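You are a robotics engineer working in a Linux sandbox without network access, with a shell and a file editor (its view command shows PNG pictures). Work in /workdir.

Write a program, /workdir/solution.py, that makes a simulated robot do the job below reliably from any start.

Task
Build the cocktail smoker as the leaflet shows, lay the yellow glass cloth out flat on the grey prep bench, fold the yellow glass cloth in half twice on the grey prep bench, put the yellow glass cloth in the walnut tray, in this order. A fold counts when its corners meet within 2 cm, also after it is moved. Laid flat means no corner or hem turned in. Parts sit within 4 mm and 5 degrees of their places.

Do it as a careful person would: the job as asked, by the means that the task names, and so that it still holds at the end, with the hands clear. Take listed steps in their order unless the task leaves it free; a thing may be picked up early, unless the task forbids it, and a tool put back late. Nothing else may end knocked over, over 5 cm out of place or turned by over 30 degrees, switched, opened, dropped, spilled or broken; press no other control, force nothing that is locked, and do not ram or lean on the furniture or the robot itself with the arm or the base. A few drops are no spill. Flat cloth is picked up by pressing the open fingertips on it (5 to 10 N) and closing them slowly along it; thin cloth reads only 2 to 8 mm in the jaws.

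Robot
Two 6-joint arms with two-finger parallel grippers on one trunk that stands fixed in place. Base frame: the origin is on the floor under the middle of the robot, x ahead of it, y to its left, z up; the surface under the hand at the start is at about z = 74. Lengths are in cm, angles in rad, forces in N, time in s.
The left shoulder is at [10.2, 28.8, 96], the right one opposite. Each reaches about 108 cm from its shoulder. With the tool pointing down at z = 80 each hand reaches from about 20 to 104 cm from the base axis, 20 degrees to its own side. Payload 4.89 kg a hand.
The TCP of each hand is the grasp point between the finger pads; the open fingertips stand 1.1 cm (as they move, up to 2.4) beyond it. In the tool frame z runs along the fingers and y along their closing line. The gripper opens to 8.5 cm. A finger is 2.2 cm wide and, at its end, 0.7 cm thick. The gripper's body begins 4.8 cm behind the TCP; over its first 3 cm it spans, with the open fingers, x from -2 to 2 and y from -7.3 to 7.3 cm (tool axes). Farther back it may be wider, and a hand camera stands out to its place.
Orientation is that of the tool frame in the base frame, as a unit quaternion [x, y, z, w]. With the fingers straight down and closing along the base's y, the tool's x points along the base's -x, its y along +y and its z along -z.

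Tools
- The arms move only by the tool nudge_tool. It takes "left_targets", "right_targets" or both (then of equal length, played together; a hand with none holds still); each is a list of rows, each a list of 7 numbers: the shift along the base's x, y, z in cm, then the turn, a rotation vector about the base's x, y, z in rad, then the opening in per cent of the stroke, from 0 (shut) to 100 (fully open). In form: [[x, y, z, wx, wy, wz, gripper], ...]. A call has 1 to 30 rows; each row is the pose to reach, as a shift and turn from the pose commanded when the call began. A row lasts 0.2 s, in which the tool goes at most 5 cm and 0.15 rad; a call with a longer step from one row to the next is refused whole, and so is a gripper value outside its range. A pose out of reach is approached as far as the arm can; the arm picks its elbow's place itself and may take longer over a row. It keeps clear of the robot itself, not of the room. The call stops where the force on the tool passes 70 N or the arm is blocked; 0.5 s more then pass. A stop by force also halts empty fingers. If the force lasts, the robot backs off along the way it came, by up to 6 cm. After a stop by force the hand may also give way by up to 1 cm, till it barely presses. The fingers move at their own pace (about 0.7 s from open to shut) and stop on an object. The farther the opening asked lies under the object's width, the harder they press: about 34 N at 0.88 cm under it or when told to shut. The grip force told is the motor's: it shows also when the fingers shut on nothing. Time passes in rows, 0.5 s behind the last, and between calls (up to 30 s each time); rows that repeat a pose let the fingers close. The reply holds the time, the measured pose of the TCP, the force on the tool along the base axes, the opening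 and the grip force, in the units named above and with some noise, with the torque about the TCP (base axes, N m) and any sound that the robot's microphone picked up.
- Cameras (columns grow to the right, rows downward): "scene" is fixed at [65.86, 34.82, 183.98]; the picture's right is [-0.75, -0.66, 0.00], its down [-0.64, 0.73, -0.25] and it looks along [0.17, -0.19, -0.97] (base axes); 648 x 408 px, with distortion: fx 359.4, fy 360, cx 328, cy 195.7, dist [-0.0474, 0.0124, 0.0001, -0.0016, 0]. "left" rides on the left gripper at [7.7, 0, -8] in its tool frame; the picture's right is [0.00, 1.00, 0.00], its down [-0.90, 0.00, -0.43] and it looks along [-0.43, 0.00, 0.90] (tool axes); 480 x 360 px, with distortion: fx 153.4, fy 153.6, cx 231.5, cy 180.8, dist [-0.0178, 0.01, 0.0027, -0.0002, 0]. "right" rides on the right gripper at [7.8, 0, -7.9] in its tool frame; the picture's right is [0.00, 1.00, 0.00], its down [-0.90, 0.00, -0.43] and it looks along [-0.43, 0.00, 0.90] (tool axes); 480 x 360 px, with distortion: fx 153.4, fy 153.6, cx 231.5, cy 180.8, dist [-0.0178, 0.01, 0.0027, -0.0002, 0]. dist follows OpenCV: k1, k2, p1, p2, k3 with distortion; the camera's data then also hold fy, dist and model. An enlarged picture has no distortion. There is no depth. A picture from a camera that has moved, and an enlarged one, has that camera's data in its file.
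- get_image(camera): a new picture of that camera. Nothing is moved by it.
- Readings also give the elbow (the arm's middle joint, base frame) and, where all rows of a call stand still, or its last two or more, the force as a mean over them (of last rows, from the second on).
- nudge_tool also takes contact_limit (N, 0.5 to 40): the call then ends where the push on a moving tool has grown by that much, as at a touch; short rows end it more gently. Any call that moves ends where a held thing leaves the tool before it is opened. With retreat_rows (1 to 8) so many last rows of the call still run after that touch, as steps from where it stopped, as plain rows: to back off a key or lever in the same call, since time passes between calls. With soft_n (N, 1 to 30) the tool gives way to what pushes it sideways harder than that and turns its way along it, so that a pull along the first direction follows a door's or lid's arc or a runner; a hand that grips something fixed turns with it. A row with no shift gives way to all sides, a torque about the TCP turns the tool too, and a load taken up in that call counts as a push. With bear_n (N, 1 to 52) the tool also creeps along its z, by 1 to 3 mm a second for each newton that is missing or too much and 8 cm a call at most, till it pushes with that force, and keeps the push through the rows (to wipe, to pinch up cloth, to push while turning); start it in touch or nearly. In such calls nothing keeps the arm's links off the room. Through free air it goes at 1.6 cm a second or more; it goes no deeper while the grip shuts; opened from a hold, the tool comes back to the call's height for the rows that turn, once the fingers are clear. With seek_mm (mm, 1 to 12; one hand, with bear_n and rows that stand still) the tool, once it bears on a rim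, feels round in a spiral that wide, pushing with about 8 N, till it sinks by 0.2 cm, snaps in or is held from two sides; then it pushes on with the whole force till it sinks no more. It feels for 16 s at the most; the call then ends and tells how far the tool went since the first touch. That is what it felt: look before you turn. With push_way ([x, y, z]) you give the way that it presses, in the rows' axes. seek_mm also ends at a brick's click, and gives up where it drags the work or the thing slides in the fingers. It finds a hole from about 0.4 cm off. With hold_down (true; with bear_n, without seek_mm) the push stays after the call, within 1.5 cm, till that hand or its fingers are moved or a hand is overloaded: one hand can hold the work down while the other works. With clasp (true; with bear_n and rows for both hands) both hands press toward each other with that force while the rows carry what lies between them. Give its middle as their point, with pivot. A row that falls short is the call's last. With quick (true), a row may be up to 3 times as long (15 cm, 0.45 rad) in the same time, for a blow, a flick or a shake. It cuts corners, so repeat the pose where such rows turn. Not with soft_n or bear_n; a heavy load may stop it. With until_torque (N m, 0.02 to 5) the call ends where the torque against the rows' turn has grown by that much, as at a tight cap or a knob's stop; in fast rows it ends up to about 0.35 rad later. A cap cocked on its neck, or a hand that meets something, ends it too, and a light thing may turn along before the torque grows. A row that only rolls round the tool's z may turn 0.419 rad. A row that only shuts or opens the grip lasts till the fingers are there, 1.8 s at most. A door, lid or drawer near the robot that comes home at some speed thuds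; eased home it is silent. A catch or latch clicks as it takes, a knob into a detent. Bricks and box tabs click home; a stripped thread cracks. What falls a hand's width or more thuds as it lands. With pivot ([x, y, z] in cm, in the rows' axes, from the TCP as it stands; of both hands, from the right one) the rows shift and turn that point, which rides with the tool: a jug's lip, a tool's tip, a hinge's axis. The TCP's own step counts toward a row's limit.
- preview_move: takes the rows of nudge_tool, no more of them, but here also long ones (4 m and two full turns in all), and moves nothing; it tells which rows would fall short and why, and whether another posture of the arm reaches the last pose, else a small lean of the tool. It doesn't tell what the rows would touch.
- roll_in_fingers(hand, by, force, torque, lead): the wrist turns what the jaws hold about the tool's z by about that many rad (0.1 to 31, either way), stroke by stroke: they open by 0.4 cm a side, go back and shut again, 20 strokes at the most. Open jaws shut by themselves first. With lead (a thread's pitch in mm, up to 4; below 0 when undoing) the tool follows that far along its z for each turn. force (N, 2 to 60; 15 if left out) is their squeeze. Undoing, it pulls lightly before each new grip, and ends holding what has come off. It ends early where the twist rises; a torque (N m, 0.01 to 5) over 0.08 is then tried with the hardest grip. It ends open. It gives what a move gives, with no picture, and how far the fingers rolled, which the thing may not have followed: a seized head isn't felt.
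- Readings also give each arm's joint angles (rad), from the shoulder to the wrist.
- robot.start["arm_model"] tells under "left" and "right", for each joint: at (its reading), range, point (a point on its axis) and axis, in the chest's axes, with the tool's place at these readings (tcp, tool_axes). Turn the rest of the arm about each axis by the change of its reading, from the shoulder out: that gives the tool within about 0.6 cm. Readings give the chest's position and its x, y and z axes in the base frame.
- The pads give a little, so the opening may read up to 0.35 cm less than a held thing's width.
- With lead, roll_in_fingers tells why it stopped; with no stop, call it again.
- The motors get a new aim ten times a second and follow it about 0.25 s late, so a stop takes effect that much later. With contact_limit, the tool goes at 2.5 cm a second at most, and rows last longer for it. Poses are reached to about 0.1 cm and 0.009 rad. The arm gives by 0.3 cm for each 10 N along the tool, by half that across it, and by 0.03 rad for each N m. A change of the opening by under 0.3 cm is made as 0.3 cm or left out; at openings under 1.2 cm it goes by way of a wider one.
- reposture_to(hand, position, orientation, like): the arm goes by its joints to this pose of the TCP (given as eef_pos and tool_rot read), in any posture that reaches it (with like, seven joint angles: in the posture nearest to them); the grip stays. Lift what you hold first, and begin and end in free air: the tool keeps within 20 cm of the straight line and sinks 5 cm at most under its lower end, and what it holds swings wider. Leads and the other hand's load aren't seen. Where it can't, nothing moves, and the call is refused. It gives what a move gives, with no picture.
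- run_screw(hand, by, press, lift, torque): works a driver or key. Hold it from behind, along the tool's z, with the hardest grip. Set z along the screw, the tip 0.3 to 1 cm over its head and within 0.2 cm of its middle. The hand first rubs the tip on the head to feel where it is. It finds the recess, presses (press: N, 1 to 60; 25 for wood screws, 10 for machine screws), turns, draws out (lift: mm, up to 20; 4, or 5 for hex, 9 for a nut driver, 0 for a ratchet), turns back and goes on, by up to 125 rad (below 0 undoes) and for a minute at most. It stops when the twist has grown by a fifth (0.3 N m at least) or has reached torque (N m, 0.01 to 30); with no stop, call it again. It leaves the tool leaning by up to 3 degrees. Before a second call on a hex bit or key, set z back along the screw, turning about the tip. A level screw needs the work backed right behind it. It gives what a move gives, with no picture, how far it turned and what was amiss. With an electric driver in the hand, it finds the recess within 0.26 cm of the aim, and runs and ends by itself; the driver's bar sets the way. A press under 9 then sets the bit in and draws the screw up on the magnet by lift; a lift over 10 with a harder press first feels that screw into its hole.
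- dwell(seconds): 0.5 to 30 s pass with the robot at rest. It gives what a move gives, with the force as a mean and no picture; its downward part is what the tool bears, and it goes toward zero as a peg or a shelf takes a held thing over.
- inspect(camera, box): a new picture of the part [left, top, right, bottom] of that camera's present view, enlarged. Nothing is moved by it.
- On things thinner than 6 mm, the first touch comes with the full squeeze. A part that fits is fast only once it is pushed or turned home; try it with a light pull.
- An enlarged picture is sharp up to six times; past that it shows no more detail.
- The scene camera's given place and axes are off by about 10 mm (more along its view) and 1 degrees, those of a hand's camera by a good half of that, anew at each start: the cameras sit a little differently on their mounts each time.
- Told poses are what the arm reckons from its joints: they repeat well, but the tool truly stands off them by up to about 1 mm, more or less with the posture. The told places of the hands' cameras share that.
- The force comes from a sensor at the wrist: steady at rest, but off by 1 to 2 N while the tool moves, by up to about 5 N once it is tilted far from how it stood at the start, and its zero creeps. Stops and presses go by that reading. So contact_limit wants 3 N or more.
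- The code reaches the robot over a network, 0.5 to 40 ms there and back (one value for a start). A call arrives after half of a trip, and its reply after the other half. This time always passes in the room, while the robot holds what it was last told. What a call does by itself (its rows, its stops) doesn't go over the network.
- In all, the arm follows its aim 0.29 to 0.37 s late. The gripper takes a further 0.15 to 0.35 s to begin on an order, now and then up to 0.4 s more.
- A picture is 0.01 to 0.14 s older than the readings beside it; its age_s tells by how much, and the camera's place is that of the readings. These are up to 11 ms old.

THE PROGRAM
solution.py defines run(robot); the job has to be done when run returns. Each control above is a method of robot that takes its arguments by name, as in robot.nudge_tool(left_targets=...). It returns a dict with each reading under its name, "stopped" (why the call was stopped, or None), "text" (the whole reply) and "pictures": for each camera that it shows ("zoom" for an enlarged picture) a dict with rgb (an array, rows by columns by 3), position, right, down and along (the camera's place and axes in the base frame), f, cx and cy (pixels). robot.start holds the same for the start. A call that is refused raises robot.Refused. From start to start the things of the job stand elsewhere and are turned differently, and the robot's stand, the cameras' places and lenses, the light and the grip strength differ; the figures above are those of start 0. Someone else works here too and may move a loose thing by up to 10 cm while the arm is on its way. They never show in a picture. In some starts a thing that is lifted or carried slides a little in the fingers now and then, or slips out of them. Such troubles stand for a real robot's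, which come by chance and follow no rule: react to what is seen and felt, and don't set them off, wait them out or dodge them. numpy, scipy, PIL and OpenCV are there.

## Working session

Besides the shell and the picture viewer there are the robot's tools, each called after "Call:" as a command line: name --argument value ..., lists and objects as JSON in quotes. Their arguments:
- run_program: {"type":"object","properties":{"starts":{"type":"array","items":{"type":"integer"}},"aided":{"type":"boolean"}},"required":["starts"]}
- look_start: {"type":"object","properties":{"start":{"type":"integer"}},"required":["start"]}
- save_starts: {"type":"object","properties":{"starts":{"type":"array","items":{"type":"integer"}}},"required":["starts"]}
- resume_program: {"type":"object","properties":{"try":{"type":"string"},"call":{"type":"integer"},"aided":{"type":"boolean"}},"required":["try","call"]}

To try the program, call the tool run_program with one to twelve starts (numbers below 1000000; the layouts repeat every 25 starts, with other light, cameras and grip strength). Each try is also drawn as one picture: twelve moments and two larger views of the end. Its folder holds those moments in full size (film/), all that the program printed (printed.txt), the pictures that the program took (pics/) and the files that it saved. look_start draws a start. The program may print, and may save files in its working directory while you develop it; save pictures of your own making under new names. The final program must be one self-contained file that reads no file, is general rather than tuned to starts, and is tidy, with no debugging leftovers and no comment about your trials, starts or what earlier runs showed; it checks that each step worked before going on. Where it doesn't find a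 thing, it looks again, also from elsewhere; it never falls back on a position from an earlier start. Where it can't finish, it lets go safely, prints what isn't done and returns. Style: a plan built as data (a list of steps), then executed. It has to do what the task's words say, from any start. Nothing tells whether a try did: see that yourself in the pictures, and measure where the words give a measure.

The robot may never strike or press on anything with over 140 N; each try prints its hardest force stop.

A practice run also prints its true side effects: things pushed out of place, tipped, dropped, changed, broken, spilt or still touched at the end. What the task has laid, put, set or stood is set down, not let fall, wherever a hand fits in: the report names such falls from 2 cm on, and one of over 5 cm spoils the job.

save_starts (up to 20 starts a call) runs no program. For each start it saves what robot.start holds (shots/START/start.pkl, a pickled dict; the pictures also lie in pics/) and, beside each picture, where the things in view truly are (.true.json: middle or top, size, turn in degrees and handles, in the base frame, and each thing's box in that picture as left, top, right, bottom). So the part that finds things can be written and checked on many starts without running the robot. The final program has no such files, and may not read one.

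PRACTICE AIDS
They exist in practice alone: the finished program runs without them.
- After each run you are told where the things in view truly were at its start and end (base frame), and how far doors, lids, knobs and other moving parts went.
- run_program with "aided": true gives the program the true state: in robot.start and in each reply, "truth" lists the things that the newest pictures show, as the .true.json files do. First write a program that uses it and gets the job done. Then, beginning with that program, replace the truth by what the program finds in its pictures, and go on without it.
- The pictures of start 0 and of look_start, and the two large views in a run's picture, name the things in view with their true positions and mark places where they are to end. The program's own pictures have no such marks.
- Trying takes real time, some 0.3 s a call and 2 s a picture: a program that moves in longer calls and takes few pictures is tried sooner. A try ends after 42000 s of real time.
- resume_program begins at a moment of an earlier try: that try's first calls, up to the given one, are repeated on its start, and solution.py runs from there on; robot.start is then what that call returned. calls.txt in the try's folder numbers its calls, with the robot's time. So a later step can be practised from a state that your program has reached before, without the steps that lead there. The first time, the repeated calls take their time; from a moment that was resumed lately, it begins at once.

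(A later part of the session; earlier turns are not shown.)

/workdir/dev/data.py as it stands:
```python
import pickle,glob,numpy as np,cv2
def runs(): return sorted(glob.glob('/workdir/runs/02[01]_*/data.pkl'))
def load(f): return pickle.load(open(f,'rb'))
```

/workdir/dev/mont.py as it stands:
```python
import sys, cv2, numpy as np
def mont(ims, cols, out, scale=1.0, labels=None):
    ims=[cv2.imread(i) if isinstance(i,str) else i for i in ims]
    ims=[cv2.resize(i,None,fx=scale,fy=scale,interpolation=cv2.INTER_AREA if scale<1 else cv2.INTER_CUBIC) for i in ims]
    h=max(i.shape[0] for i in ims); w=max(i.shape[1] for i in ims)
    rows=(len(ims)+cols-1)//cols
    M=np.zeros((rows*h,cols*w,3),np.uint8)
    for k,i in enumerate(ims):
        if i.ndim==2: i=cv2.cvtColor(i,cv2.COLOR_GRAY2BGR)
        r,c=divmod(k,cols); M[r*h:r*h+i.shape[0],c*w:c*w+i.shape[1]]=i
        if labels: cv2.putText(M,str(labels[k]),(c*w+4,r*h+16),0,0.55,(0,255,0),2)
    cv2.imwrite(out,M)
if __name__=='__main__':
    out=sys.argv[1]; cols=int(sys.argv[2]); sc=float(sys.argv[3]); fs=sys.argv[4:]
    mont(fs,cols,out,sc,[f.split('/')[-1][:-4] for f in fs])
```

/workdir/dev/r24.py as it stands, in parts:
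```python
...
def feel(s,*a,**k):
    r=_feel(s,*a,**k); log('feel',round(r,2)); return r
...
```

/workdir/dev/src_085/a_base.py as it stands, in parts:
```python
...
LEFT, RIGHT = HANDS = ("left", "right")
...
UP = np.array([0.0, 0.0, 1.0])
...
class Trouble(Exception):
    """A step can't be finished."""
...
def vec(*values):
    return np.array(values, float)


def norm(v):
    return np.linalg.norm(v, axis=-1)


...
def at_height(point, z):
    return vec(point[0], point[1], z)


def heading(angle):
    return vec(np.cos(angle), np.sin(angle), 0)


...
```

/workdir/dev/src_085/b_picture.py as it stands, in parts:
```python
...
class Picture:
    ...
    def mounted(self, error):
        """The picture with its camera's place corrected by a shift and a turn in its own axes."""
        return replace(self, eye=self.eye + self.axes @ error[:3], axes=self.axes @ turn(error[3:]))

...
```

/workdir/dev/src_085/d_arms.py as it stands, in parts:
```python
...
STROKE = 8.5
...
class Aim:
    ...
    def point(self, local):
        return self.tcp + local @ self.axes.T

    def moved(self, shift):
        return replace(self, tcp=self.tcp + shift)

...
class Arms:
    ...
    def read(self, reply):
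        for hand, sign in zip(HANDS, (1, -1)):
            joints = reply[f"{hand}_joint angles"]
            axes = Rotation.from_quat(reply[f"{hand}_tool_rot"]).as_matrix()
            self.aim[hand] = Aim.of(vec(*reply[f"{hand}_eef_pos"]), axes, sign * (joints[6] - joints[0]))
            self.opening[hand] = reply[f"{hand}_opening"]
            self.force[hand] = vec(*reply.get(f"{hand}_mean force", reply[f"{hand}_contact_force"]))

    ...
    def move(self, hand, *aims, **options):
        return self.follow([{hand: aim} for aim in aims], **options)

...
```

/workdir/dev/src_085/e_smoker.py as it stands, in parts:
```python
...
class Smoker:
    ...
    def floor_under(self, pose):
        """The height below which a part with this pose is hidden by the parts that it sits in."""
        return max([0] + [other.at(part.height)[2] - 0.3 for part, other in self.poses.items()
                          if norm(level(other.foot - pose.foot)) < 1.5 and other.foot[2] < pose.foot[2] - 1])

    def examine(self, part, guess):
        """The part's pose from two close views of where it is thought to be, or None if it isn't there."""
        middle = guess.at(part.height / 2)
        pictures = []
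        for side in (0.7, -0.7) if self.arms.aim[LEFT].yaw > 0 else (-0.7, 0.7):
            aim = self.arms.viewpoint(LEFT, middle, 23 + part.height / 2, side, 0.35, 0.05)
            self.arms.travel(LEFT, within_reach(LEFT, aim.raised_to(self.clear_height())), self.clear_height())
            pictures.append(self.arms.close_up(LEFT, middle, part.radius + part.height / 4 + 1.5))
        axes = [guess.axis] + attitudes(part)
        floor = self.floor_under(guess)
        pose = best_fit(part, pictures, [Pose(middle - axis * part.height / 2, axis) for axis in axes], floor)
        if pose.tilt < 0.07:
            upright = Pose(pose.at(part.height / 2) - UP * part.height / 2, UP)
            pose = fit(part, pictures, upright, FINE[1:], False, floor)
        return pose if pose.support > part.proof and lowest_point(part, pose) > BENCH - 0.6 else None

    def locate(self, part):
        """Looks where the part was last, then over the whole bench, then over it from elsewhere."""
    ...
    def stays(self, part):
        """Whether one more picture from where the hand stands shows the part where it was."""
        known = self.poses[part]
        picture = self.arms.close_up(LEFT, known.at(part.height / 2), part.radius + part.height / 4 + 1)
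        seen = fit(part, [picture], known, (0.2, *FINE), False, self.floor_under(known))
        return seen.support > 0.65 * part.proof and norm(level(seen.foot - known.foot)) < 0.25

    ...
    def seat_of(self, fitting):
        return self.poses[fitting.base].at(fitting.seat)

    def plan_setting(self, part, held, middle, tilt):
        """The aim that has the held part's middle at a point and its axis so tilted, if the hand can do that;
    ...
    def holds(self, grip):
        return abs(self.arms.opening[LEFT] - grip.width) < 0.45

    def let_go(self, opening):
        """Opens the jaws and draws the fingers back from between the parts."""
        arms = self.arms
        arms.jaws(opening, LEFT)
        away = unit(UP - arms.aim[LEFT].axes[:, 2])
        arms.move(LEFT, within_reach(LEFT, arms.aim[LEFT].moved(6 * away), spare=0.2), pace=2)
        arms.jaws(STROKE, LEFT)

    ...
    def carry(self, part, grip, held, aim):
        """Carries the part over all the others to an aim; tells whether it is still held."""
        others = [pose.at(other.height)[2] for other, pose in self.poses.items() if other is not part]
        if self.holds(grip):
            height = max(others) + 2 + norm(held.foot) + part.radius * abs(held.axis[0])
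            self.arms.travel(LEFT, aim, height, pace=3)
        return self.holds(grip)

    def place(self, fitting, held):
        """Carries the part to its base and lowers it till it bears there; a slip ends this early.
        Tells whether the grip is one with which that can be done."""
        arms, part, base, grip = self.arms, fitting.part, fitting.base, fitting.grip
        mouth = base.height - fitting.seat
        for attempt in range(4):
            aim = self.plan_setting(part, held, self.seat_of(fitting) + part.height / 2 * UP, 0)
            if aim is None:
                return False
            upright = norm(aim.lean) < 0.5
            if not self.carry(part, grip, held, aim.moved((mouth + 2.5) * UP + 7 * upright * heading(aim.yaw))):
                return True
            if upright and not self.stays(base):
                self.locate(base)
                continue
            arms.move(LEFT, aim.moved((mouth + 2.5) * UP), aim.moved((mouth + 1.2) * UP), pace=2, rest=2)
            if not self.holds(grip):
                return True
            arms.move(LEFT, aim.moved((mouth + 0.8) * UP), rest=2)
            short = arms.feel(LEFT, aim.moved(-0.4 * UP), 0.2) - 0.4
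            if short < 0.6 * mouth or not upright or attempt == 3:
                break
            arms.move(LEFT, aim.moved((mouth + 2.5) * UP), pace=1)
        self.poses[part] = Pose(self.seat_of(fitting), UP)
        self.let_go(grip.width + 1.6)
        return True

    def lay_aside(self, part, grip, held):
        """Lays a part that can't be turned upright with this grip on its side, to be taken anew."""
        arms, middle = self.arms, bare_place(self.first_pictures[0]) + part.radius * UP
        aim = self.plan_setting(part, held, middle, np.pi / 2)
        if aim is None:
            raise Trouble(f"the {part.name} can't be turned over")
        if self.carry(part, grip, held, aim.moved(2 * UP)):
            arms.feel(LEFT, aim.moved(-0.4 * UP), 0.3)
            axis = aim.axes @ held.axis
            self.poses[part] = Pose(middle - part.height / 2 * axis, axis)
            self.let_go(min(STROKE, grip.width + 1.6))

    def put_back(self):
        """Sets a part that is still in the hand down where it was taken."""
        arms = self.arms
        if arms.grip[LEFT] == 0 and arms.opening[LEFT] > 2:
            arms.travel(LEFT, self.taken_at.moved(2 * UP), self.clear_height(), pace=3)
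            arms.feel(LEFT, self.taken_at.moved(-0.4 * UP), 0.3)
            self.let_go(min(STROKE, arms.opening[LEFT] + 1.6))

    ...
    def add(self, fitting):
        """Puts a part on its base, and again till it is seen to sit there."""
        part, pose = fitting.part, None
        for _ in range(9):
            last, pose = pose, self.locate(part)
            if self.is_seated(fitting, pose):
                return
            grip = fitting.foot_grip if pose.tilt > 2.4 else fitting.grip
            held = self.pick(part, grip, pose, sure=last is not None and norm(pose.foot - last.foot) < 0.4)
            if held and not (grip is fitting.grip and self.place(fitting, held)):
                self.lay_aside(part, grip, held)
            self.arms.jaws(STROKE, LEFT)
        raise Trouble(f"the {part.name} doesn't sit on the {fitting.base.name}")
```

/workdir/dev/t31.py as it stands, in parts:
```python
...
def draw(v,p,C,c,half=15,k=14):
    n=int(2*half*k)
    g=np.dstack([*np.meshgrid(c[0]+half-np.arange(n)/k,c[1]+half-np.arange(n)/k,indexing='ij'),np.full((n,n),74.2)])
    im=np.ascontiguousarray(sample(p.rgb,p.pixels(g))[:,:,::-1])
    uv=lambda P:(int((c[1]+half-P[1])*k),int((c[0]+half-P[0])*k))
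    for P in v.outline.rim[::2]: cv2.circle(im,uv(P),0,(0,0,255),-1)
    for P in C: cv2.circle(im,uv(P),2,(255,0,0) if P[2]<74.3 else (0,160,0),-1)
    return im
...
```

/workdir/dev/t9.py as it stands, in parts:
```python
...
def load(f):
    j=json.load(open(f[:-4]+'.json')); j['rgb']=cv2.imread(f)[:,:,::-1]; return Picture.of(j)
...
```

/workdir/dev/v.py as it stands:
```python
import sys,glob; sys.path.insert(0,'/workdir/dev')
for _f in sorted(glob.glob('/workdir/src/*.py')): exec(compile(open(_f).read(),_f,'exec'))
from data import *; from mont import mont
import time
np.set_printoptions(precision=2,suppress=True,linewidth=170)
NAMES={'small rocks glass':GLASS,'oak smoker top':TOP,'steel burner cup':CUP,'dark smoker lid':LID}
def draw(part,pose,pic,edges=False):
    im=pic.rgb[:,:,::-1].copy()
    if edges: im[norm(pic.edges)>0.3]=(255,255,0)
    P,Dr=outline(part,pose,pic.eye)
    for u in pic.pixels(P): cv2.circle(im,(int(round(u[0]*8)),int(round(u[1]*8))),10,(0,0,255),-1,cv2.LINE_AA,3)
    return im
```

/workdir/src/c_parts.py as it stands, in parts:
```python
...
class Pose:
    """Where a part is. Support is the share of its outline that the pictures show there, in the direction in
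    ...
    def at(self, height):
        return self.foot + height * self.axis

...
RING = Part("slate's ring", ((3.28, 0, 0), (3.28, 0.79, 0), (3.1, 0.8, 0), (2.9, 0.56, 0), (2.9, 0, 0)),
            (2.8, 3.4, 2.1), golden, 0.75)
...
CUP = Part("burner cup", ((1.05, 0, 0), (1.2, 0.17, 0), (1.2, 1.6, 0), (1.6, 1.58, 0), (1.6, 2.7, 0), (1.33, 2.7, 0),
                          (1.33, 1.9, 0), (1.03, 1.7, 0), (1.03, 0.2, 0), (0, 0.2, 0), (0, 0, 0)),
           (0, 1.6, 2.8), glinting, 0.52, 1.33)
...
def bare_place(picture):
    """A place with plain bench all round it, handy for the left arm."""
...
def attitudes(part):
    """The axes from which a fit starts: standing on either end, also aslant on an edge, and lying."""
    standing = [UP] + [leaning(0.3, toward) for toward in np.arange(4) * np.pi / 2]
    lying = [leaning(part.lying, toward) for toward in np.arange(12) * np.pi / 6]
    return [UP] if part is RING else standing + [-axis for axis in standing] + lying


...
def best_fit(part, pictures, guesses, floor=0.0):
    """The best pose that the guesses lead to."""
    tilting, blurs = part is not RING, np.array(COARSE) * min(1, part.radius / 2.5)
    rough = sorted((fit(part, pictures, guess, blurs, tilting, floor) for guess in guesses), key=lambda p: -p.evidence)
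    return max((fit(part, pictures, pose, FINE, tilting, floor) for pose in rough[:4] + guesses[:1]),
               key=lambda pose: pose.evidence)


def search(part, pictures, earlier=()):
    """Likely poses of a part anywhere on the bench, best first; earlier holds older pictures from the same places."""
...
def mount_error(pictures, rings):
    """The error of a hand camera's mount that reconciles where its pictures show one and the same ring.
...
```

```bash
cd /workdir && P=runs/086_start2021/pics; python3 dev/mont.py /workdir/view/a.png 4 0.5 $P/133_zoom.png $P/135_zoom.png $P/139_zoom.png $P/141_zoom.png $P/152_zoom.png $P/155_zoom.png $P/158_zoom.png $P/160_zoom.png $P/174_zoom.png $P/176_zoom.png $P/196_zoom.png $P/198_zoom.png; cat runs/086_start2021/printed.txt; ls runs/086_start2021 runs/086_start2021/film; sed -n 111,150p runs/086_start2021/calls.txt | head -3
```

```text
Couldn't put the burner cup in the oak top: the burner cup wasn't found.
Not done: put the burner cup in the oak top; put the lid on the burner cup; find room for the cloth; lay the cloth out flat; fold the cloth in half; fold the cloth in half again; put the cloth in the tray
runs/086_start2021:
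calls.txt
film
film.png
log.txt
pics
printed.txt
solution.py

runs/086_start2021/film:
00_0s.png
01_24s.png
02_71s.png
03_84s.png
04_103s.png
05_126s.png
06_148s.png
07_176s.png
08_227s.png
09_256s.png
10_311s.png
11_390s.png
111 203.4 s nudge_tool
112 203.4 s inspect
113 207.3 s nudge_tool
```

View /workdir/view/a.png

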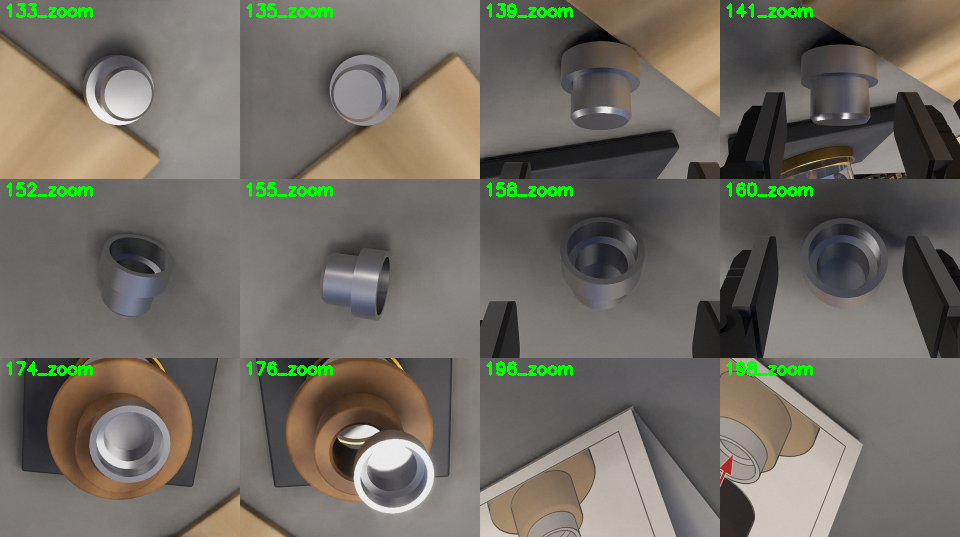

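```bash
cd /workdir && for f in runs/0[5-8]*_start*/log.txt; do awk -v F=$f '/plan_setting/{ps=1} /feel/{ if(ps){ v=$NF; if (v>0.75) print F, $0; ps=0} }' $f; done | cut -c1-150 | head -60; echo; sed -n 1,60p dev/t9.py
```

```text
runs/076_start0/log.txt [ 316 #106] feel 1.21
runs/076_start2/log.txt [ 211 #77] feel 0.79
runs/076_start3/log.txt [ 358 #100] feel 1.14
runs/077_start4/log.txt [ 500 #143] feel 1.26
runs/077_start7/log.txt [ 366 #103] feel 1.22
runs/077_start8/log.txt [ 138 #30] feel 0.98
runs/077_start8/log.txt [ 148 #35] feel 1.0
runs/077_start8/log.txt [ 157 #40] feel 1.0
runs/077_start8/log.txt [ 166 #45] feel 0.99
runs/077_start9/log.txt [ 264 #89] feel 0.8
runs/078_start10/log.txt [ 200 #48] feel 0.97
runs/078_start10/log.txt [ 208 #53] feel 1.01
runs/078_start10/log.txt [ 216 #58] feel 0.97
runs/078_start10/log.txt [ 225 #64] feel 8.0
runs/078_start11/log.txt [  86 #17] feel 1.99
runs/078_start11/log.txt [ 550 #146] feel 0.82
runs/078_start13/log.txt [ 427 #111] feel 0.79
runs/078_start14/log.txt [ 450 #132] feel 0.76
runs/078_start18/log.txt [ 395 #108] feel 1.19
runs/082_start10/log.txt [ 232 #64] feel 0.8
runs/082_start10/log.txt [ 274 #81] feel 0.83
runs/082_start1008/log.txt [ 213 #70] feel 0.97
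runs/082_start2002/log.txt [  90 #19] feel 0.98
runs/082_start2002/log.txt [ 100 #24] feel 1.03
runs/082_start2002/log.txt [ 109 #29] feel 0.95
runs/082_start2002/log.txt [ 118 #34] feel 1.06
runs/082_start2002/log.txt [ 203 #68] feel 0.8
runs/082_start2003/log.txt [ 229 #65] feel 1.16
runs/082_start2004/log.txt [ 178 #53] feel 0.8
runs/082_start2005/log.txt [ 171 #53] feel 0.8
runs/082_start2006/log.txt [ 226 #65] feel 0.78
runs/082_start2007/log.txt [ 132 #36] feel 1.93
runs/082_start2007/log.txt [ 140 #41] feel 1.92
runs/082_start2007/log.txt [ 148 #46] feel 1.93
runs/082_start2007/log.txt [ 155 #51] feel 1.93
runs/082_start2009/log.txt [ 178 #53] feel 0.85
runs/083_start10/log.txt [ 185 #44] feel 0.79
runs/083_start10/log.txt [ 270 #78] feel 0.84
runs/083_start20/log.txt [ 231 #77] feel 0.77
runs/083_start28/log.txt [ 252 #72] feel 0.91
runs/083_start28/log.txt [ 260 #77] feel 0.91
runs/083_start28/log.txt [ 269 #82] feel 0.94
runs/083_start28/log.txt [ 278 #87] feel 0.92
runs/083_start28/log.txt [ 321 #104] feel 1.19
runs/083_start3/log.txt [ 334 #93] feel 1.2
runs/083_start33/log.txt [  81 #17] feel 1.11
runs/083_start33/log.txt [ 141 #43] feel 0.78
runs/083_start35/log.txt [ 336 #95] feel 0.76
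runs/083_start4/log.txt [ 163 #48] feel 1.02
runs/083_start4/log.txt [ 216 #70] feel 0.77
runs/083_start6/log.txt [ 256 #86] feel 0.78
runs/084_start33/log.txt [ 145 #29] feel 0.87

exec(open('/workdir/dev/v.py').read())
import json
def load(f):
    j=json.load(open(f[:-4]+'.json')); j['rgb']=cv2.imread(f)[:,:,::-1]; return Picture.of(j)
if __name__=='__main__':
  from lay import things
  ims=[]
  for s in range(0,25):
    p=load(f'/workdir/shots/{s}/pics/000_right.png'); T=things(s)
    v=TopView(p); o=v.outline(); t=TopView(p,76).tray(57.3+5*(s==9)); tt=T['cloth tray']
    print(s,p.eye,'tray',(t.middle[:2]-tt['top'][:2],round(np.degrees(t.bearing)-tt['yaw']-90)) if t else None, o and round(o.area), o and [(c.point[:2].round(1).tolist(),round(c.flaw,2)) for c in o.corners][:3], np.round(v.free_strip(T['yellow glass cloth']['centre'][1]),1))
```

```bash
cd /workdir && for r in 082_start2002 082_start2007 083_start28 077_start8; do echo == $r; grep -vE "^\[.*stays" runs/$r/log.txt | cut -c1-170 | head -48; done
```

```text
== 082_start2002
[  69 #10] fit     glass        [96.21 48.72 78.3 ] t14 s0.67 err [ 0.01 -0.08  0.  ] tilt 14 174.75
[  69 #10] plan_grasp (array([96.5, 48.7, 80.2]), -0.07, -0.03)
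[  78 #13] feel 0.02
[  81 #15] pick True 5.63
[  81 #15] plan_setting (array([64.5, 37.2, 81.1]), -0.07, -0.28)
[  90 #19] feel 0.98
[  92 #20] plan_setting (array([64.5, 37.2, 81.1]), -0.07, -0.28)
[ 100 #24] feel 1.03
[ 101 #25] plan_setting (array([64.5, 37.2, 81.1]), -0.07, -0.28)
[ 109 #29] feel 0.95
[ 110 #30] plan_setting (array([64.5, 37.2, 81.1]), -0.07, -0.28)
[ 118 #34] feel 1.06
[ 130 #40] fit     glass        [64.81 37.2  79.16] t0 s0.73 err [ 0.01  0.   -0.04] tilt 0 241.4
[ 130 #40] ADDED glass
[ 138 #42] fit     oak top      [88.57 38.91 76.93] t0 s0.77 err [-0.03  0.01 -0.07] tilt 0 275.32
[ 138 #42] plan_grasp (array([88.6, 38.9, 79.2]), 0.0, 0.0)
[ 148 #45] feel 0.04
[ 151 #47] pick True 4.15
[ 151 #47] plan_setting (array([64.8, 37.2, 86.5]), 0.0, 0.0)
[ 160 #51] feel 0.34
[ 172 #57] fit     oak top      [64.84 37.18 84.17] t0 s0.82 err [-0.06 -0.02 -0.03] tilt 0 315.52
[ 172 #57] ADDED oak top
[ 180 #59] fit     burner cup   [81.26 53.73 76.31] t0 s0.79 err [-0.04  0.03  0.11] tilt 0 149.21
[ 180 #59] plan_grasp (array([81.3, 53.7, 78.5]), 0.0, 0.0)
[ 190 #62] feel 0.04
[ 193 #64] pick True 3.07
[ 193 #64] plan_setting (array([64.8, 37.2, 88.2]), 0.01, 0.0)
[ 203 #68] feel 0.8
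[ 214 #74] fit     burner cup   [64.83 37.19 86.13] t0 s0.66 err [-0.07 -0.01  0.03] tilt 0 72.36
[ 214 #74] ADDED burner cup
[ 222 #76] fit     lid          [80.39 35.34 75.95] t1 s0.79 err [-0.01  0.04  0.05] tilt 0 93.97
[ 222 #76] plan_grasp (array([80.4, 35.3, 77.4]), 0.0, 0.0)
[ 231 #79] feel 0.03
[ 234 #81] pick True 4.44
[ 234 #81] plan_setting (array([64.8, 37.2, 88.9]), 0.0, -0.0)
[ 243 #85] feel 0.39
[ 254 #91] fit     lid          [64.87 37.22 87.32] t3 s0.75 err [-0.03  0.02  0.02] tilt 0 50.02
[ 254 #91] ADDED lid
[ 254 #91] SMOKER [0.1 0.  4.1]/0 [0.2 0.  9.1]/0 [ 0.2  0.  11. ]/0 [ 0.2  0.  12.2]/0
== 082_start2007
[  70 #10] fit     glass        [88.95 63.64 77.78] t0 s0.59 err [-0.05  0.14 -0.02] tilt 0 96.11
[  70 #10] plan_grasp (array([88.9, 63.6, 79.7]), 0.0, 0.0)
[  78 #13] feel 0.1
[  82 #15] pick True 5.73
[  82 #15] plan_setting (array([66.4, 44.6, 81.1]), 0.0, 0.0)
[  91 #19] feel 0.34
[ 102 #25] fit     glass        [66.37 44.63 79.21] t0 s0.72 err [-0.03  0.13  0.01] tilt 0 227.08
[ 102 #25] ADDED glass
[ 111 #27] fit     oak top      [96.22 39.71 77.04] t0 s0.77 err [0.02 0.21 0.04] tilt 0 270.56
[ 111 #27] plan_grasp (array([96.2, 39.7, 79.3]), 0.0, 0.0)
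[ 121 #30] feel 0.08
[ 124 #32] pick True 4.19
[ 124 #32] plan_setting (array([66.4, 44.6, 86.5]), -0.0, 0.0)
[ 132 #36] feel 1.93
[ 133 #37] plan_setting (array([66.4, 44.6, 86.5]), -0.0, 0.0)
[ 140 #41] feel 1.92
[ 141 #42] plan_setting (array([66.4, 44.6, 86.5]), -0.0, 0.0)
[ 148 #46] feel 1.93
[ 149 #47] plan_setting (array([66.4, 44.6, 86.5]), 0.01, 0.0)
[ 155 #51] feel 1.93
[ 167 #57] fit     oak top      [66.47 44.69 84.21] t0 s0.82 err [-0.03  0.09  0.01] tilt 0 312.0
[ 167 #57] ADDED oak top
[ 175 #59] fit     burner cup   [84.26 52.79 76.39] t0 s0.80 err [-0.04  0.19  0.19] tilt 0 152.59
[ 175 #59] plan_grasp (array([84.3, 52.8, 78.6]), 0.0, 0.0)
[ 184 #62] feel 0.05
[ 187 #64] pick True 3.17
[ 187 #64] plan_setting (array([66.4, 44.7, 88.3]), 0.0, -0.0)
[ 197 #68] feel 0.74
[ 209 #74] fit     burner cup   [66.54 44.65 86.1 ] t0 s0.71 err [ 0.04  0.15 -0.  ] tilt 0 93.81
[ 209 #74] ADDED burner cup
[ 216 #76] fit     lid          [80.2  40.99 75.93] t1 s0.85 err [0.   0.19 0.03] tilt 0 110.41
[ 216 #76] plan_grasp (array([80.2, 41. , 77.4]), 0.26, 0.0)
[ 225 #79] feel 0.07
[ 228 #81] pick True 4.48
[ 228 #81] plan_setting (array([66.6, 44.7, 88.8]), 0.0, 0.0)
[ 237 #85] feel 0.33
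[ 249 #91] fit     lid          [66.65 44.64 87.39] t2 s0.78 err [-0.05  0.14  0.09] tilt 0 59.28
[ 249 #91] ADDED lid
[ 249 #91] SMOKER [0.1 0.  4.1]/0 [0.1 0.1 9.1]/0 [ 0.2  0.  11. ]/0 [ 0.3  0.  12.2]/0
== 083_start28
[  66 #10] fit     glass        [96.67 39.43 78.4 ] t20 s0.62 err [ 0.07 -0.07 -0.  ] tilt 20 121.6
[  66 #10] plan_grasp (array([97. , 39.5, 80.2]), 0.15, -0.08)
[  74 #13] feel 0.05
[  77 #15] pick True 5.64
[  77 #15] plan_setting (array([69.7, 50. , 79.6]), 0.15, -0.42)
[  84 #17] feel 0.47
[  94 #22] fit     glass        [70.08 49.99 77.71] t1 s0.61 err [ 0.08 -0.11 -0.09] tilt 0 116.82
[  94 #22] plan_grasp (array([69.2, 50. , 80.2]), 0.0, -0.62)
[ 104 #27] pick False 8.48
[ 111 #29] fit     glass        [70.1  50.01 77.7 ] t1 s0.61 err [ 0.1  -0.09 -0.1 ] tilt 0 118.86
[ 111 #29] plan_grasp (array([69.2, 50. , 80.2]), 0.0, -0.62)
[ 120 #32] feel 0.11
[ 123 #34] pick True 5.68
[ 123 #34] plan_setting (array([70. , 52.4, 77.8]), 1.57, 0.95)
[ 130 #36] feel 0.33
[ 139 #40] TOPPLED glass [70.4, 50.0, 76.9] 89 166.0
[ 146 #42] fit     glass        [99.29 37.59 75.15] t104 s0.06 err [ 28.89 -12.41  -1.75] tilt 89 -465.47
[ 185 #46] fit     glass        [70.49 50.04 76.96] t91 s0.53 err [0.09 0.04 0.06] tilt 89 34.69
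[ 185 #46] plan_grasp (array([70.8, 51.6, 77.5]), -1.76, -0.46)
[ 197 #49] feel 0.02
[ 200 #51] pick True 5.72
[ 200 #51] plan_setting (array([65.9, 26.7, 80.7]), -0.98, 1.12)
[ 210 #55] feel 0.48
[ 222 #61] fit     glass        [65.5  27.32 79.12] t1 s0.71 err [ 0.1  -0.08 -0.08] tilt 0 220.98
[ 222 #61] ADDED glass
[ 231 #63] fit     oak top      [95.05 26.6  76.93] t0 s0.70 err [ 0.05 -0.1  -0.07] tilt 0 208.57
[ 231 #63] plan_grasp (array([95.1, 26.6, 79.2]), 0.0, 0.0)
[ 240 #66] feel 0.06
[ 243 #68] pick True 4.08
[ 243 #68] plan_setting (array([65.5, 27.3, 86.5]), -0.0, 0.0)
[ 252 #72] feel 0.91
[ 253 #73] plan_setting (array([65.5, 27.3, 86.5]), -0.0, 0.0)
[ 260 #77] feel 0.91
[ 262 #78] plan_setting (array([65.5, 27.3, 86.5]), -0.0, 0.0)
[ 269 #82] feel 0.94
[ 271 #83] plan_setting (array([65.5, 27.3, 86.5]), -0.0, 0.0)
[ 278 #87] feel 0.92
[ 290 #93] fit     oak top      [65.47 27.28 84.17] t0 s0.78 err [ 0.07 -0.02 -0.03] tilt 0 274.38
[ 290 #93] ADDED oak top
[ 298 #95] fit     burner cup   [81.04 44.41 75.4 ] t76 s0.56 err [ 0.04 -0.09 -0.  ] tilt 76 28.82
[ 298 #95] plan_grasp (array([80.9, 45.5, 77. ]), -1.43, -0.21)
[ 308 #98] feel 0.08
[ 311 #100] pick True 3.08
[ 311 #100] plan_setting (array([66.2, 26.3, 87.5]), -0.91, 1.12)
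[ 321 #104] feel 1.19
[ 333 #110] fit     burner cup   [65.55 27.26 86.02] t1 s0.65 err [ 0.05 -0.04  0.02] tilt 0 69.99
[ 333 #110] ADDED burner cup
[ 341 #112] fit     lid          [82.33 33.85 75.83] t0 s0.80 err [ 0.03 -0.05 -0.07] tilt 0 97.05
== 077_start8
[  68 #10] fit     glass        [95.1  54.17 77.81] t0 s0.85 err [-0.1   0.17  0.01] tilt 0 229.51
[  68 #10] plan_grasp (array([95.1, 54.2, 79.7]), 0.0, 0.0)
[  77 #15] pick False 8.53
[  77 #15] TOPPLE FAILED AttributeError("'NoneType' object has no attribute 'axis'")
[  84 #17] fit     glass        [94.52 55.2  78.65] t156 s0.02 err [ 5.72 -2.1   0.85] tilt 0 -146.37
[ 118 #21] fit     glass        [88.72 57.36 77.79] t0 s0.87 err [-0.08  0.06 -0.01] tilt 0 244.4
[ 118 #21] plan_grasp (array([88.7, 57.4, 79.7]), 0.0, 0.0)
[ 126 #24] feel 0.08
[ 130 #26] pick True 5.61
[ 130 #26] plan_setting (array([66.8, 35.6, 81.1]), -0.0, 0.0)
[ 138 #30] feel 0.98
[ 140 #31] plan_setting (array([66.8, 35.6, 81.1]), -0.0, 0.0)
[ 148 #35] feel 1.0
[ 149 #36] plan_setting (array([66.8, 35.6, 81.1]), -0.0, 0.0)
[ 157 #40] feel 1.0
[ 158 #41] plan_setting (array([66.8, 35.6, 81.1]), -0.0, 0.0)
[ 166 #45] feel 0.99
[ 177 #51] fit     glass        [66.69 35.59 79.22] t0 s0.91 err [-0.11  0.09  0.02] tilt 0 267.52
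[ 177 #51] ADDED glass
[ 185 #53] fit     oak top      [95.13 35.34 77.12] t0 s0.80 err [-0.17  0.14  0.12] tilt 0 301.59
[ 185 #53] plan_grasp (array([95.1, 35.3, 79.4]), 0.0, 0.0)
[ 194 #56] feel 0.05
[ 197 #58] pick True 4.22
[ 197 #58] plan_setting (array([66.7, 35.6, 86.6]), 0.0, 0.0)
[ 207 #62] feel 0.44
[ 219 #68] fit     oak top      [66.75 35.64 84.29] t0 s0.87 err [-0.15  0.14  0.09] tilt 0 357.79
[ 219 #68] ADDED oak top
[ 227 #70] fit     burner cup   [81.97 46.35 76.33] t0 s0.80 err [-0.13  0.15  0.13] tilt 0 151.76
[ 227 #70] plan_grasp (array([82. , 46.3, 78.5]), 0.0, 0.0)
[ 236 #73] feel 0.05
[ 239 #75] pick True 3.16
[ 239 #75] plan_setting (array([66.8, 35.6, 88.3]), 0.0, 0.0)
[ 240 #76]    STOP stopped in row 6 (left hand): the held thing left the tool; the commanded pose is now the measured one
[ 240 #76]    SOUND ['heard: thud']
[ 249 #79] fit     burner cup   [82.47 45.45 76.86] t87 s0.11 err [-0.23  0.55  0.66] tilt 0 -147.19
[ 284 #83] fit     burner cup   [82.55 44.99 76.34] t0 s0.80 err [-0.15  0.09  0.14] tilt 0 153.07
[ 284 #83] plan_grasp (array([82.5, 45. , 78.6]), 0.0, 0.0)
[ 293 #86] feel 0.03
[ 296 #88] pick True 3.09
[ 296 #88] plan_setting (array([66.8, 35.6, 88.3]), 0.0, 0.0)
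[ 305 #92] feel 0.7
[ 317 #98] fit     burner cup   [66.74 35.62 86.16] t0 s0.68 err [-0.06  0.12  0.06] tilt 0 82.54
[ 317 #98] ADDED burner cup
[ 325 #100] fit     lid          [82.2  31.93 76.01] t1 s0.91 err [-0.1   0.13  0.11] tilt 0 131.43
[ 325 #100] plan_grasp (array([81.3, 31.7, 77.6]), 0.26, -0.62)
[ 333 #103] feel 0.12
[ 337 #105] pick True 4.49
[ 337 #105] plan_setting (array([72.1, 59.4, 77.2]), 1.57, 0.95)
```

```bash
cd /workdir && cat dev/v.py | head -20; cat > dev/u12.py <<'EOF'
exec(open('/workdir/dev/t9.py').read().split("if __name__")[0])
import pickle,time
D='/workdir/runs/086_start2021/pics/'
ps=[load(D+f) for f in('174_zoom.png','176_zoom.png')]
guess=Pose(vec(66.9,30.8,84.8),UP); part=CUP; middle=guess.at(part.height/2)
t=time.time(); p=best_fit(part,ps,[Pose(middle - axis * part.height / 2, axis) for axis in [guess.axis]+attitudes(part)],86.1); print(p,time.time()-t)
for r in (0.8,1.2):
  for up in (0.8,1.4):
    t=time.time(); g=[Pose(guess.foot+up*UP+s,guess.axis) for s in [0*UP]+[r*heading(a) for a in np.arange(6)*np.pi/3]]
    p=best_fit(part,ps,g,86.1); print(r,up,p,p.at(part.height/2),time.time()-t)
EOF
python3 dev/u12.py
```

```text
import sys,glob; sys.path.insert(0,'/workdir/dev')
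for _f in sorted(glob.glob('/workdir/src/*.py')): exec(compile(open(_f).read(),_f,'exec'))
from data import *; from mont import mont
import time
np.set_printoptions(precision=2,suppress=True,linewidth=170)
NAMES={'small rocks glass':GLASS,'oak smoker top':TOP,'steel burner cup':CUP,'dark smoker lid':LID}
def draw(part,pose,pic,edges=False):
    im=pic.rgb[:,:,::-1].copy()
    if edges: im[norm(pic.edges)>0.3]=(255,255,0)
    P,Dr=outline(part,pose,pic.eye)
    for u in pic.pixels(P): cv2.circle(im,(int(round(u[0]*8)),int(round(u[1]*8))),10,(0,0,255),-1,cv2.LINE_AA,3)
    return im
Pose(foot=array([67.92, 29.72, 85.1 ]), axis=array([-0.25,  0.85,  0.46]), support=np.float64(0.20467520375238438), evidence=np.float64(-62.608856804494515)) 1.534043550491333
0.8 0.8 Pose(foot=array([68.51, 30.37, 84.23]), axis=array([-0.33,  0.18,  0.92]), support=np.float64(0.08899629040693503), evidence=np.float64(-122.47910545873336)) [68.06 30.61 85.48] 0.6119222640991211
0.8 1.4 Pose(foot=array([67.33, 31.12, 84.57]), axis=array([-0.22,  0.25,  0.94]), support=np.float64(0.12420466661504297), evidence=np.float64(-133.7831386850447)) [67.03 31.45 85.85] 0.6247646808624268
1.2 0.8 Pose(foot=array([67.48, 32.04, 86.4 ]), axis=array([-0.52,  0.14,  0.84]), support=np.float64(0.1931560591274286), evidence=np.float64(-149.1261552640697)) [66.77 32.22 87.53] 0.6193296909332275
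1.2 1.4 Pose(foot=array([68.08, 31.19, 84.43]), axis=array([-0.28,  0.26,  0.92]), support=np.float64(0.13088127778115943), evidence=np.float64(-126.23860299884348)) [67.7  31.54 85.68] 0.6338427066802979
```

```bash
cd /workdir && cat > dev/u12.py <<'EOF'
exec(open('/workdir/dev/t9.py').read().split("if __name__")[0])
import pickle,time
D='/workdir/runs/086_start2021/pics/'
ps=[load(D+f) for f in('174_zoom.png','176_zoom.png')]
part=CUP
for p in ps: print(p.eye,p.f,p.rgb.shape)
m=vec(66.1,31.8,87.7)
for fl in (0,86.1):
  p=best_fit(part,ps,[Pose(m - axis * part.height / 2, axis) for axis in attitudes(part)],fl); print(p,p.at(1.35))
  for q in ps:
    r=best_fit(part,[q],[Pose(m - axis * part.height / 2, axis) for axis in attitudes(part)],fl); print('  single',r,r.at(1.35))
cv2.imwrite('/workdir/view/a.png',np.hstack([draw(part,p,q) for q in ps]))
EOF
python3 dev/u12.py
```

```text
[ 60.6   36.16 108.97] 1033.4 (358, 480, 3)
[ 60.5   25.47 109.  ] 1052.7 (358, 480, 3)
Pose(foot=array([65.32, 32.  , 89.32]), axis=array([ 0.5 ,  0.11, -0.86]), support=np.float64(0.23729324294449494), evidence=np.float64(-114.5401460762002)) [66.   32.15 88.16]
  single Pose(foot=array([66.71, 32.31, 87.53]), axis=array([-0.22,  0.12,  0.97]), support=np.float64(0.5269917289040431), evidence=np.float64(6.801915683818864)) [66.41 32.48 88.83]
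  single Pose(foot=array([65.56, 32.25, 86.81]), axis=array([-0.02, -0.01,  1.  ]), support=np.float64(0.7161968321545685), evidence=np.float64(54.913995367260405)) [65.54 32.24 88.16]
Pose(foot=array([65.32, 32.  , 89.32]), axis=array([ 0.5 ,  0.11, -0.86]), support=np.float64(0.24020664348582935), evidence=np.float64(-113.26990344017841)) [66.   32.15 88.17]
  single Pose(foot=array([66.71, 32.31, 87.53]), axis=array([-0.22,  0.12,  0.97]), support=np.float64(0.5269917289040431), evidence=np.float64(6.801915683818864)) [66.41 32.48 88.83]
  single Pose(foot=array([65.56, 32.25, 86.81]), axis=array([-0.02, -0.01,  1.  ]), support=np.float64(0.7161968321545685), evidence=np.float64(54.913995367260405)) [65.54 32.24 88.16]
```

View /workdir/view/a.png

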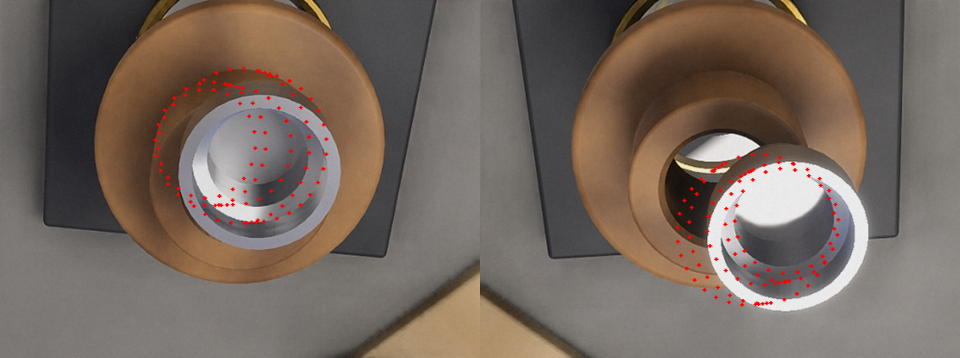

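```bash
cd /workdir && ls runs/086_start2021/pics | grep png | head -32 | tr '\n' ' '; cat > dev/u12.py <<'EOF'
exec(open('/workdir/dev/t9.py').read().split("if __name__")[0])
import pickle,time
D='/workdir/runs/086_start2021/pics/'
fs=[f for f in sorted(glob.glob(D+'*_zoom.png'))][12:17]; print(fs)
pics=[load(f) for f in fs]; rings=[search(RING,[p])[0] for p in pics]; err,ring,dis=mount_error(pics,rings); print(err,ring,dis)
ps=[load(D+f).mounted(err) for f in('174_zoom.png','176_zoom.png')]
part=CUP
guess=Pose(at_height(ring.foot,84.8),UP); part=CUP; middle=guess.at(part.height/2)
t=time.time(); p=best_fit(part,ps,[Pose(middle - axis * part.height / 2, axis) for axis in [guess.axis]+attitudes(part)],86.1); print(p,time.time()-t)
for r in (0.8,1.2):
  for up in (0.8,1.4):
   for n in (6,8,12):
    t=time.time(); g=[Pose(guess.foot+up*UP+s,guess.axis) for s in [0*UP]+[r*heading(a) for a in np.arange(n)*2*np.pi/n]]
    p=best_fit(part,ps,g,86.1); print(r,up,n,p,p.at(part.height/2),time.time()-t)
EOF
python3 dev/u12.py
```

```text
000_left.png 000_right.png 000_scene.png 001_left.png 002_right.png 006_zoom.png 007_zoom.png 008_zoom.png 009_zoom.png 010_zoom.png 011_zoom.png 012_left.png 014_zoom.png 015_zoom.png 016_zoom.png 017_zoom.png 018_zoom.png 019_zoom.png 020_left.png 023_zoom.png 025_zoom.png 028_zoom.png 030_zoom.png 033_zoom.png 036_zoom.png 038_zoom.png 042_zoom.png 044_zoom.png 049_zoom.png 061_zoom.png 063_zoom.png 066_zoom.png ['/workdir/runs/086_start2021/pics/023_zoom.png', '/workdir/runs/086_start2021/pics/025_zoom.png', '/workdir/runs/086_start2021/pics/028_zoom.png', '/workdir/runs/086_start2021/pics/030_zoom.png', '/workdir/runs/086_start2021/pics/033_zoom.png']
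[-0.73  0.18  0.44  0.01  0.    0.  ] Pose(foot=array([66.93, 30.85, 75.54]), axis=array([0., 0., 1.]), support=0.0, evidence=-inf) 0.009596733825803838
Pose(foot=array([68.33, 31.01, 83.46]), axis=array([-0.4 ,  0.09,  0.91]), support=np.float64(0.2838757506901488), evidence=np.float64(-21.180176432365418)) 1.4320099353790283
0.8 0.8 6 Pose(foot=array([66.13, 31.79, 86.49]), axis=array([-0.01, -0.  ,  1.  ]), support=np.float64(0.7643872425808017), evidence=np.float64(131.13607232007766)) [66.12 31.79 87.84] 0.6177144050598145
0.8 0.8 8 Pose(foot=array([66.13, 31.79, 86.49]), axis=array([-0.01, -0.  ,  1.  ]), support=np.float64(0.7644927780581806), evidence=np.float64(131.1884179168576)) [66.12 31.79 87.84] 0.7098910808563232
0.8 0.8 12 Pose(foot=array([66.13, 31.79, 86.49]), axis=array([-0.01, -0.  ,  1.  ]), support=np.float64(0.7644927780581806), evidence=np.float64(131.1884179168576)) [66.12 31.79 87.84] 0.910285234451294
0.8 1.4 6 Pose(foot=array([66.13, 31.79, 86.49]), axis=array([-0.01, -0.  ,  1.  ]), support=np.float64(0.7644932281383539), evidence=np.float64(131.1886411566235)) [66.12 31.79 87.84] 0.5740454196929932
0.8 1.4 8 Pose(foot=array([66.13, 31.79, 86.49]), axis=array([-0.01, -0.  ,  1.  ]), support=np.float64(0.7643802780085455), evidence=np.float64(131.13261789223856)) [66.12 31.79 87.84] 0.6670389175415039
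0.8 1.4 12 Pose(foot=array([66.13, 31.79, 86.49]), axis=array([-0.01, -0.  ,  1.  ]), support=np.float64(0.764527340159054), evidence=np.float64(131.20556071889078)) [66.12 31.79 87.84] 0.8679497241973877
1.2 0.8 6 Pose(foot=array([66.13, 31.79, 86.49]), axis=array([-0.01, -0.  ,  1.  ]), support=np.float64(0.7644989746848171), evidence=np.float64(131.19149144366926)) [66.12 31.79 87.84] 0.6042397022247314
1.2 0.8 8 Pose(foot=array([66.13, 31.79, 86.49]), axis=array([-0.01, -0.  ,  1.  ]), support=np.float64(0.7643552775361295), evidence=np.float64(131.12021765792025)) [66.12 31.79 87.84] 0.7146332263946533
1.2 0.8 12 Pose(foot=array([66.13, 31.79, 86.49]), axis=array([-0.01, -0.  ,  1.  ]), support=np.float64(0.7644989746848171), evidence=np.float64(131.19149144366926)) [66.12 31.79 87.84] 0.8973746299743652
1.2 1.4 6 Pose(foot=array([66.13, 31.79, 86.49]), axis=array([-0.01, -0.  ,  1.  ]), support=np.float64(0.7644996302646869), evidence=np.float64(131.1918166112847)) [66.12 31.79 87.84] 0.5812265872955322
1.2 1.4 8 Pose(foot=array([66.13, 31.79, 86.49]), axis=array([-0.01, -0.  ,  1.  ]), support=np.float64(0.7645007193190042), evidence=np.float64(131.19235678222608)) [66.12 31.79 87.84] 0.6790921688079834
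1.2 1.4 12 Pose(foot=array([66.13, 31.79, 86.49]), axis=array([-0.01, -0.  ,  1.  ]), support=np.float64(0.7644996302646869), evidence=np.float64(131.1918166112847)) [66.12 31.79 87.84] 0.9513483047485352
```

```bash
cd /workdir && cp -r src dev/src_086 && python3 - <<'EOF'
p='/workdir/src/e_smoker.py'; s=open(p).read()
a=s.index('        axes = [guess.axis] + attitudes(part)\n'); b=s.index('        if pose.tilt < 0.07:\n            upright = Pose(')
s=s[:a]+'''        turned = [Pose(middle - axis * part.height / 2, axis) for axis in attitudes(part)]
        perched = [Pose(guess.foot + heading(toward) + 1.2 * UP, UP) for toward in np.arange(6) * np.pi / 3]
        floor = self.floor_under(guess)
        pose = best_fit(part, pictures, [guess, *turned, *perched], floor)
'''+s[b:]
a=s.index('    def place(self, fitting, held):'); b=s.index('    def put_back(self):')
s=s[:a]+'''    def place(self, fitting, held):
        """Carries the part to its base and lowers it till it bears there; a slip ends this early.
        Tells whether that can be done with the part as it sits in the fingers."""
        arms, part, base, grip = self.arms, fitting.part, fitting.base, fitting.grip
        mouth = base.height - fitting.seat
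        for _ in range(4):
            aim = self.plan_setting(part, held, self.seat_of(fitting) + part.height / 2 * UP, 0)
            if aim is None:
                return False
            upright = norm(aim.lean) < 0.5
            if not self.carry(part, grip, held, aim.moved((mouth + 2.5) * UP + 7 * upright * heading(aim.yaw))):
                return True
            if not upright or self.stays(base):
                break
            self.locate(base)
        else:
            return False
        arms.move(LEFT, aim.moved((mouth + 2.5) * UP), aim.moved((mouth + 1.2) * UP), pace=2, rest=2)
        if self.holds(grip):
            arms.move(LEFT, aim.moved((mouth + 0.8) * UP), rest=2)
            short = arms.feel(LEFT, aim.moved(-0.4 * UP), 0.2) - 0.4
            # A part that has slid along upright fingers still finds its seat; along slanted ones it misses it
            if not upright and not -0.3 < short < 0.85 * mouth:
                return False
            self.poses[part] = Pose(self.seat_of(fitting), UP)
            self.let_go(grip.width + 1.6)
        return True

    def set_aside(self, part, grip, held):
        """Stands a part that can't be seated with this grip on the bench, or lays it there, to be taken anew."""
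        arms, place = self.arms, bare_place(self.first_pictures[0])
        aim = (self.plan_setting(part, held, place + part.height / 2 * UP, 0)
               or self.plan_setting(part, held, place + part.radius * UP, np.pi / 2))
        if aim is None:
            raise Trouble(f"the {part.name} can't be turned over")
        if self.carry(part, grip, held, aim.moved(3 * UP)):
            arms.feel(LEFT, aim.moved(-0.4 * UP), 0.3)
            self.poses[part] = Pose(aim.point(held.foot), aim.axes @ held.axis)
            self.let_go(min(STROKE, grip.width + 1.6))

'''+s[b:]
s=s.replace('self.lay_aside(part, grip, held)','self.set_aside(part, grip, held)')
open(p,'w').write(s)
EOF
grep -n "lay_aside" src/*.py dev/r*.py dev/dbg*.py; grep -B3 -A1 "feel" runs/08[2-5]*/log.txt | grep -A1 -E "plan_setting .*, (0\.[5-9]|1\.[0-9])[0-9]*\)$" | grep -E "feel|plan_setting" | cut -c1-130 | head -80
```

```text
runs/082_start2003/log.txt-[ 218 #61] plan_setting (array([66.1, 26. , 87.5]), -1.16, 1.12)
runs/082_start2003/log.txt:[ 229 #65] feel 1.16
runs/083_start28/log.txt-[ 123 #34] plan_setting (array([70. , 52.4, 77.8]), 1.57, 0.95)
runs/083_start28/log.txt:[ 130 #36] feel 0.33
runs/083_start28/log.txt-[ 200 #51] plan_setting (array([65.9, 26.7, 80.7]), -0.98, 1.12)
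runs/083_start28/log.txt:[ 210 #55] feel 0.48
runs/083_start28/log.txt-[ 311 #100] plan_setting (array([66.2, 26.3, 87.5]), -0.91, 1.12)
runs/083_start28/log.txt:[ 321 #104] feel 1.19
runs/083_start3/log.txt-[ 160 #38] plan_setting (array([82. , 60.4, 77.7]), 1.57, 0.95)
runs/083_start3/log.txt:[ 167 #40] feel 0.34
runs/083_start3/log.txt-[ 236 #55] plan_setting (array([65.8, 26.6, 80.6]), -1.05, 1.13)
runs/083_start3/log.txt:[ 247 #59] feel 0.45
runs/083_start3/log.txt-[ 324 #89] plan_setting (array([66.2, 26.1, 87.5]), -0.91, 1.12)
runs/083_start3/log.txt:[ 334 #93] feel 1.2
runs/083_start35/log.txt-[ 109 #27] plan_setting (array([68.1, 34.8, 77.7]), 1.3, 0.95)
runs/083_start35/log.txt:[ 117 #29] feel 0.41
runs/083_start35/log.txt-[ 182 #44] plan_setting (array([66.7, 53. , 80.8]), -2.6, 1.11)
runs/083_start35/log.txt:[ 196 #49] feel 0.53
runs/085_start20/log.txt-[ 151 #32] plan_setting (array([65.3, 36.8, 80.8]), -2.45, 1.12)
runs/085_start20/log.txt:[ 166 #37] feel 0.46
runs/085_start33/log.txt-[ 147 #32] plan_setting (array([67.2, 35.1, 80.7]), -0.85, 1.12)
runs/085_start33/log.txt:[ 157 #36] feel 0.59
runs/085_start39/log.txt-[ 210 #43] plan_setting (array([68.1, 36.2, 80.7]), 1.03, 1.12)
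runs/085_start39/log.txt:[ 220 #47] feel 0.42
```

```bash
cd /workdir && for f in runs/07[6-9]*/log.txt runs/08[2-5]*/log.txt; do awk -v F=$f '/plan_setting/{ps=1} /plan_grasp/{ps=0} /stays/{ if(ps){ print $(NF-1), $NF} }' $f; done | sort | uniq -c; grep -h stays runs/08[2-5]*/log.txt | head -3;  grep -c stays runs/082*/log.txt | head -3
```

```text
     31 cup True
     39 glass True
     39 ring True
     27 top True
[  76 #12] stays glass False
[ 132 #23] stays glass True
[ 135 #24] stays glass True
runs/082_start10/log.txt:13
runs/082_start1008/log.txt:12
runs/082_start2000/log.txt:12
```

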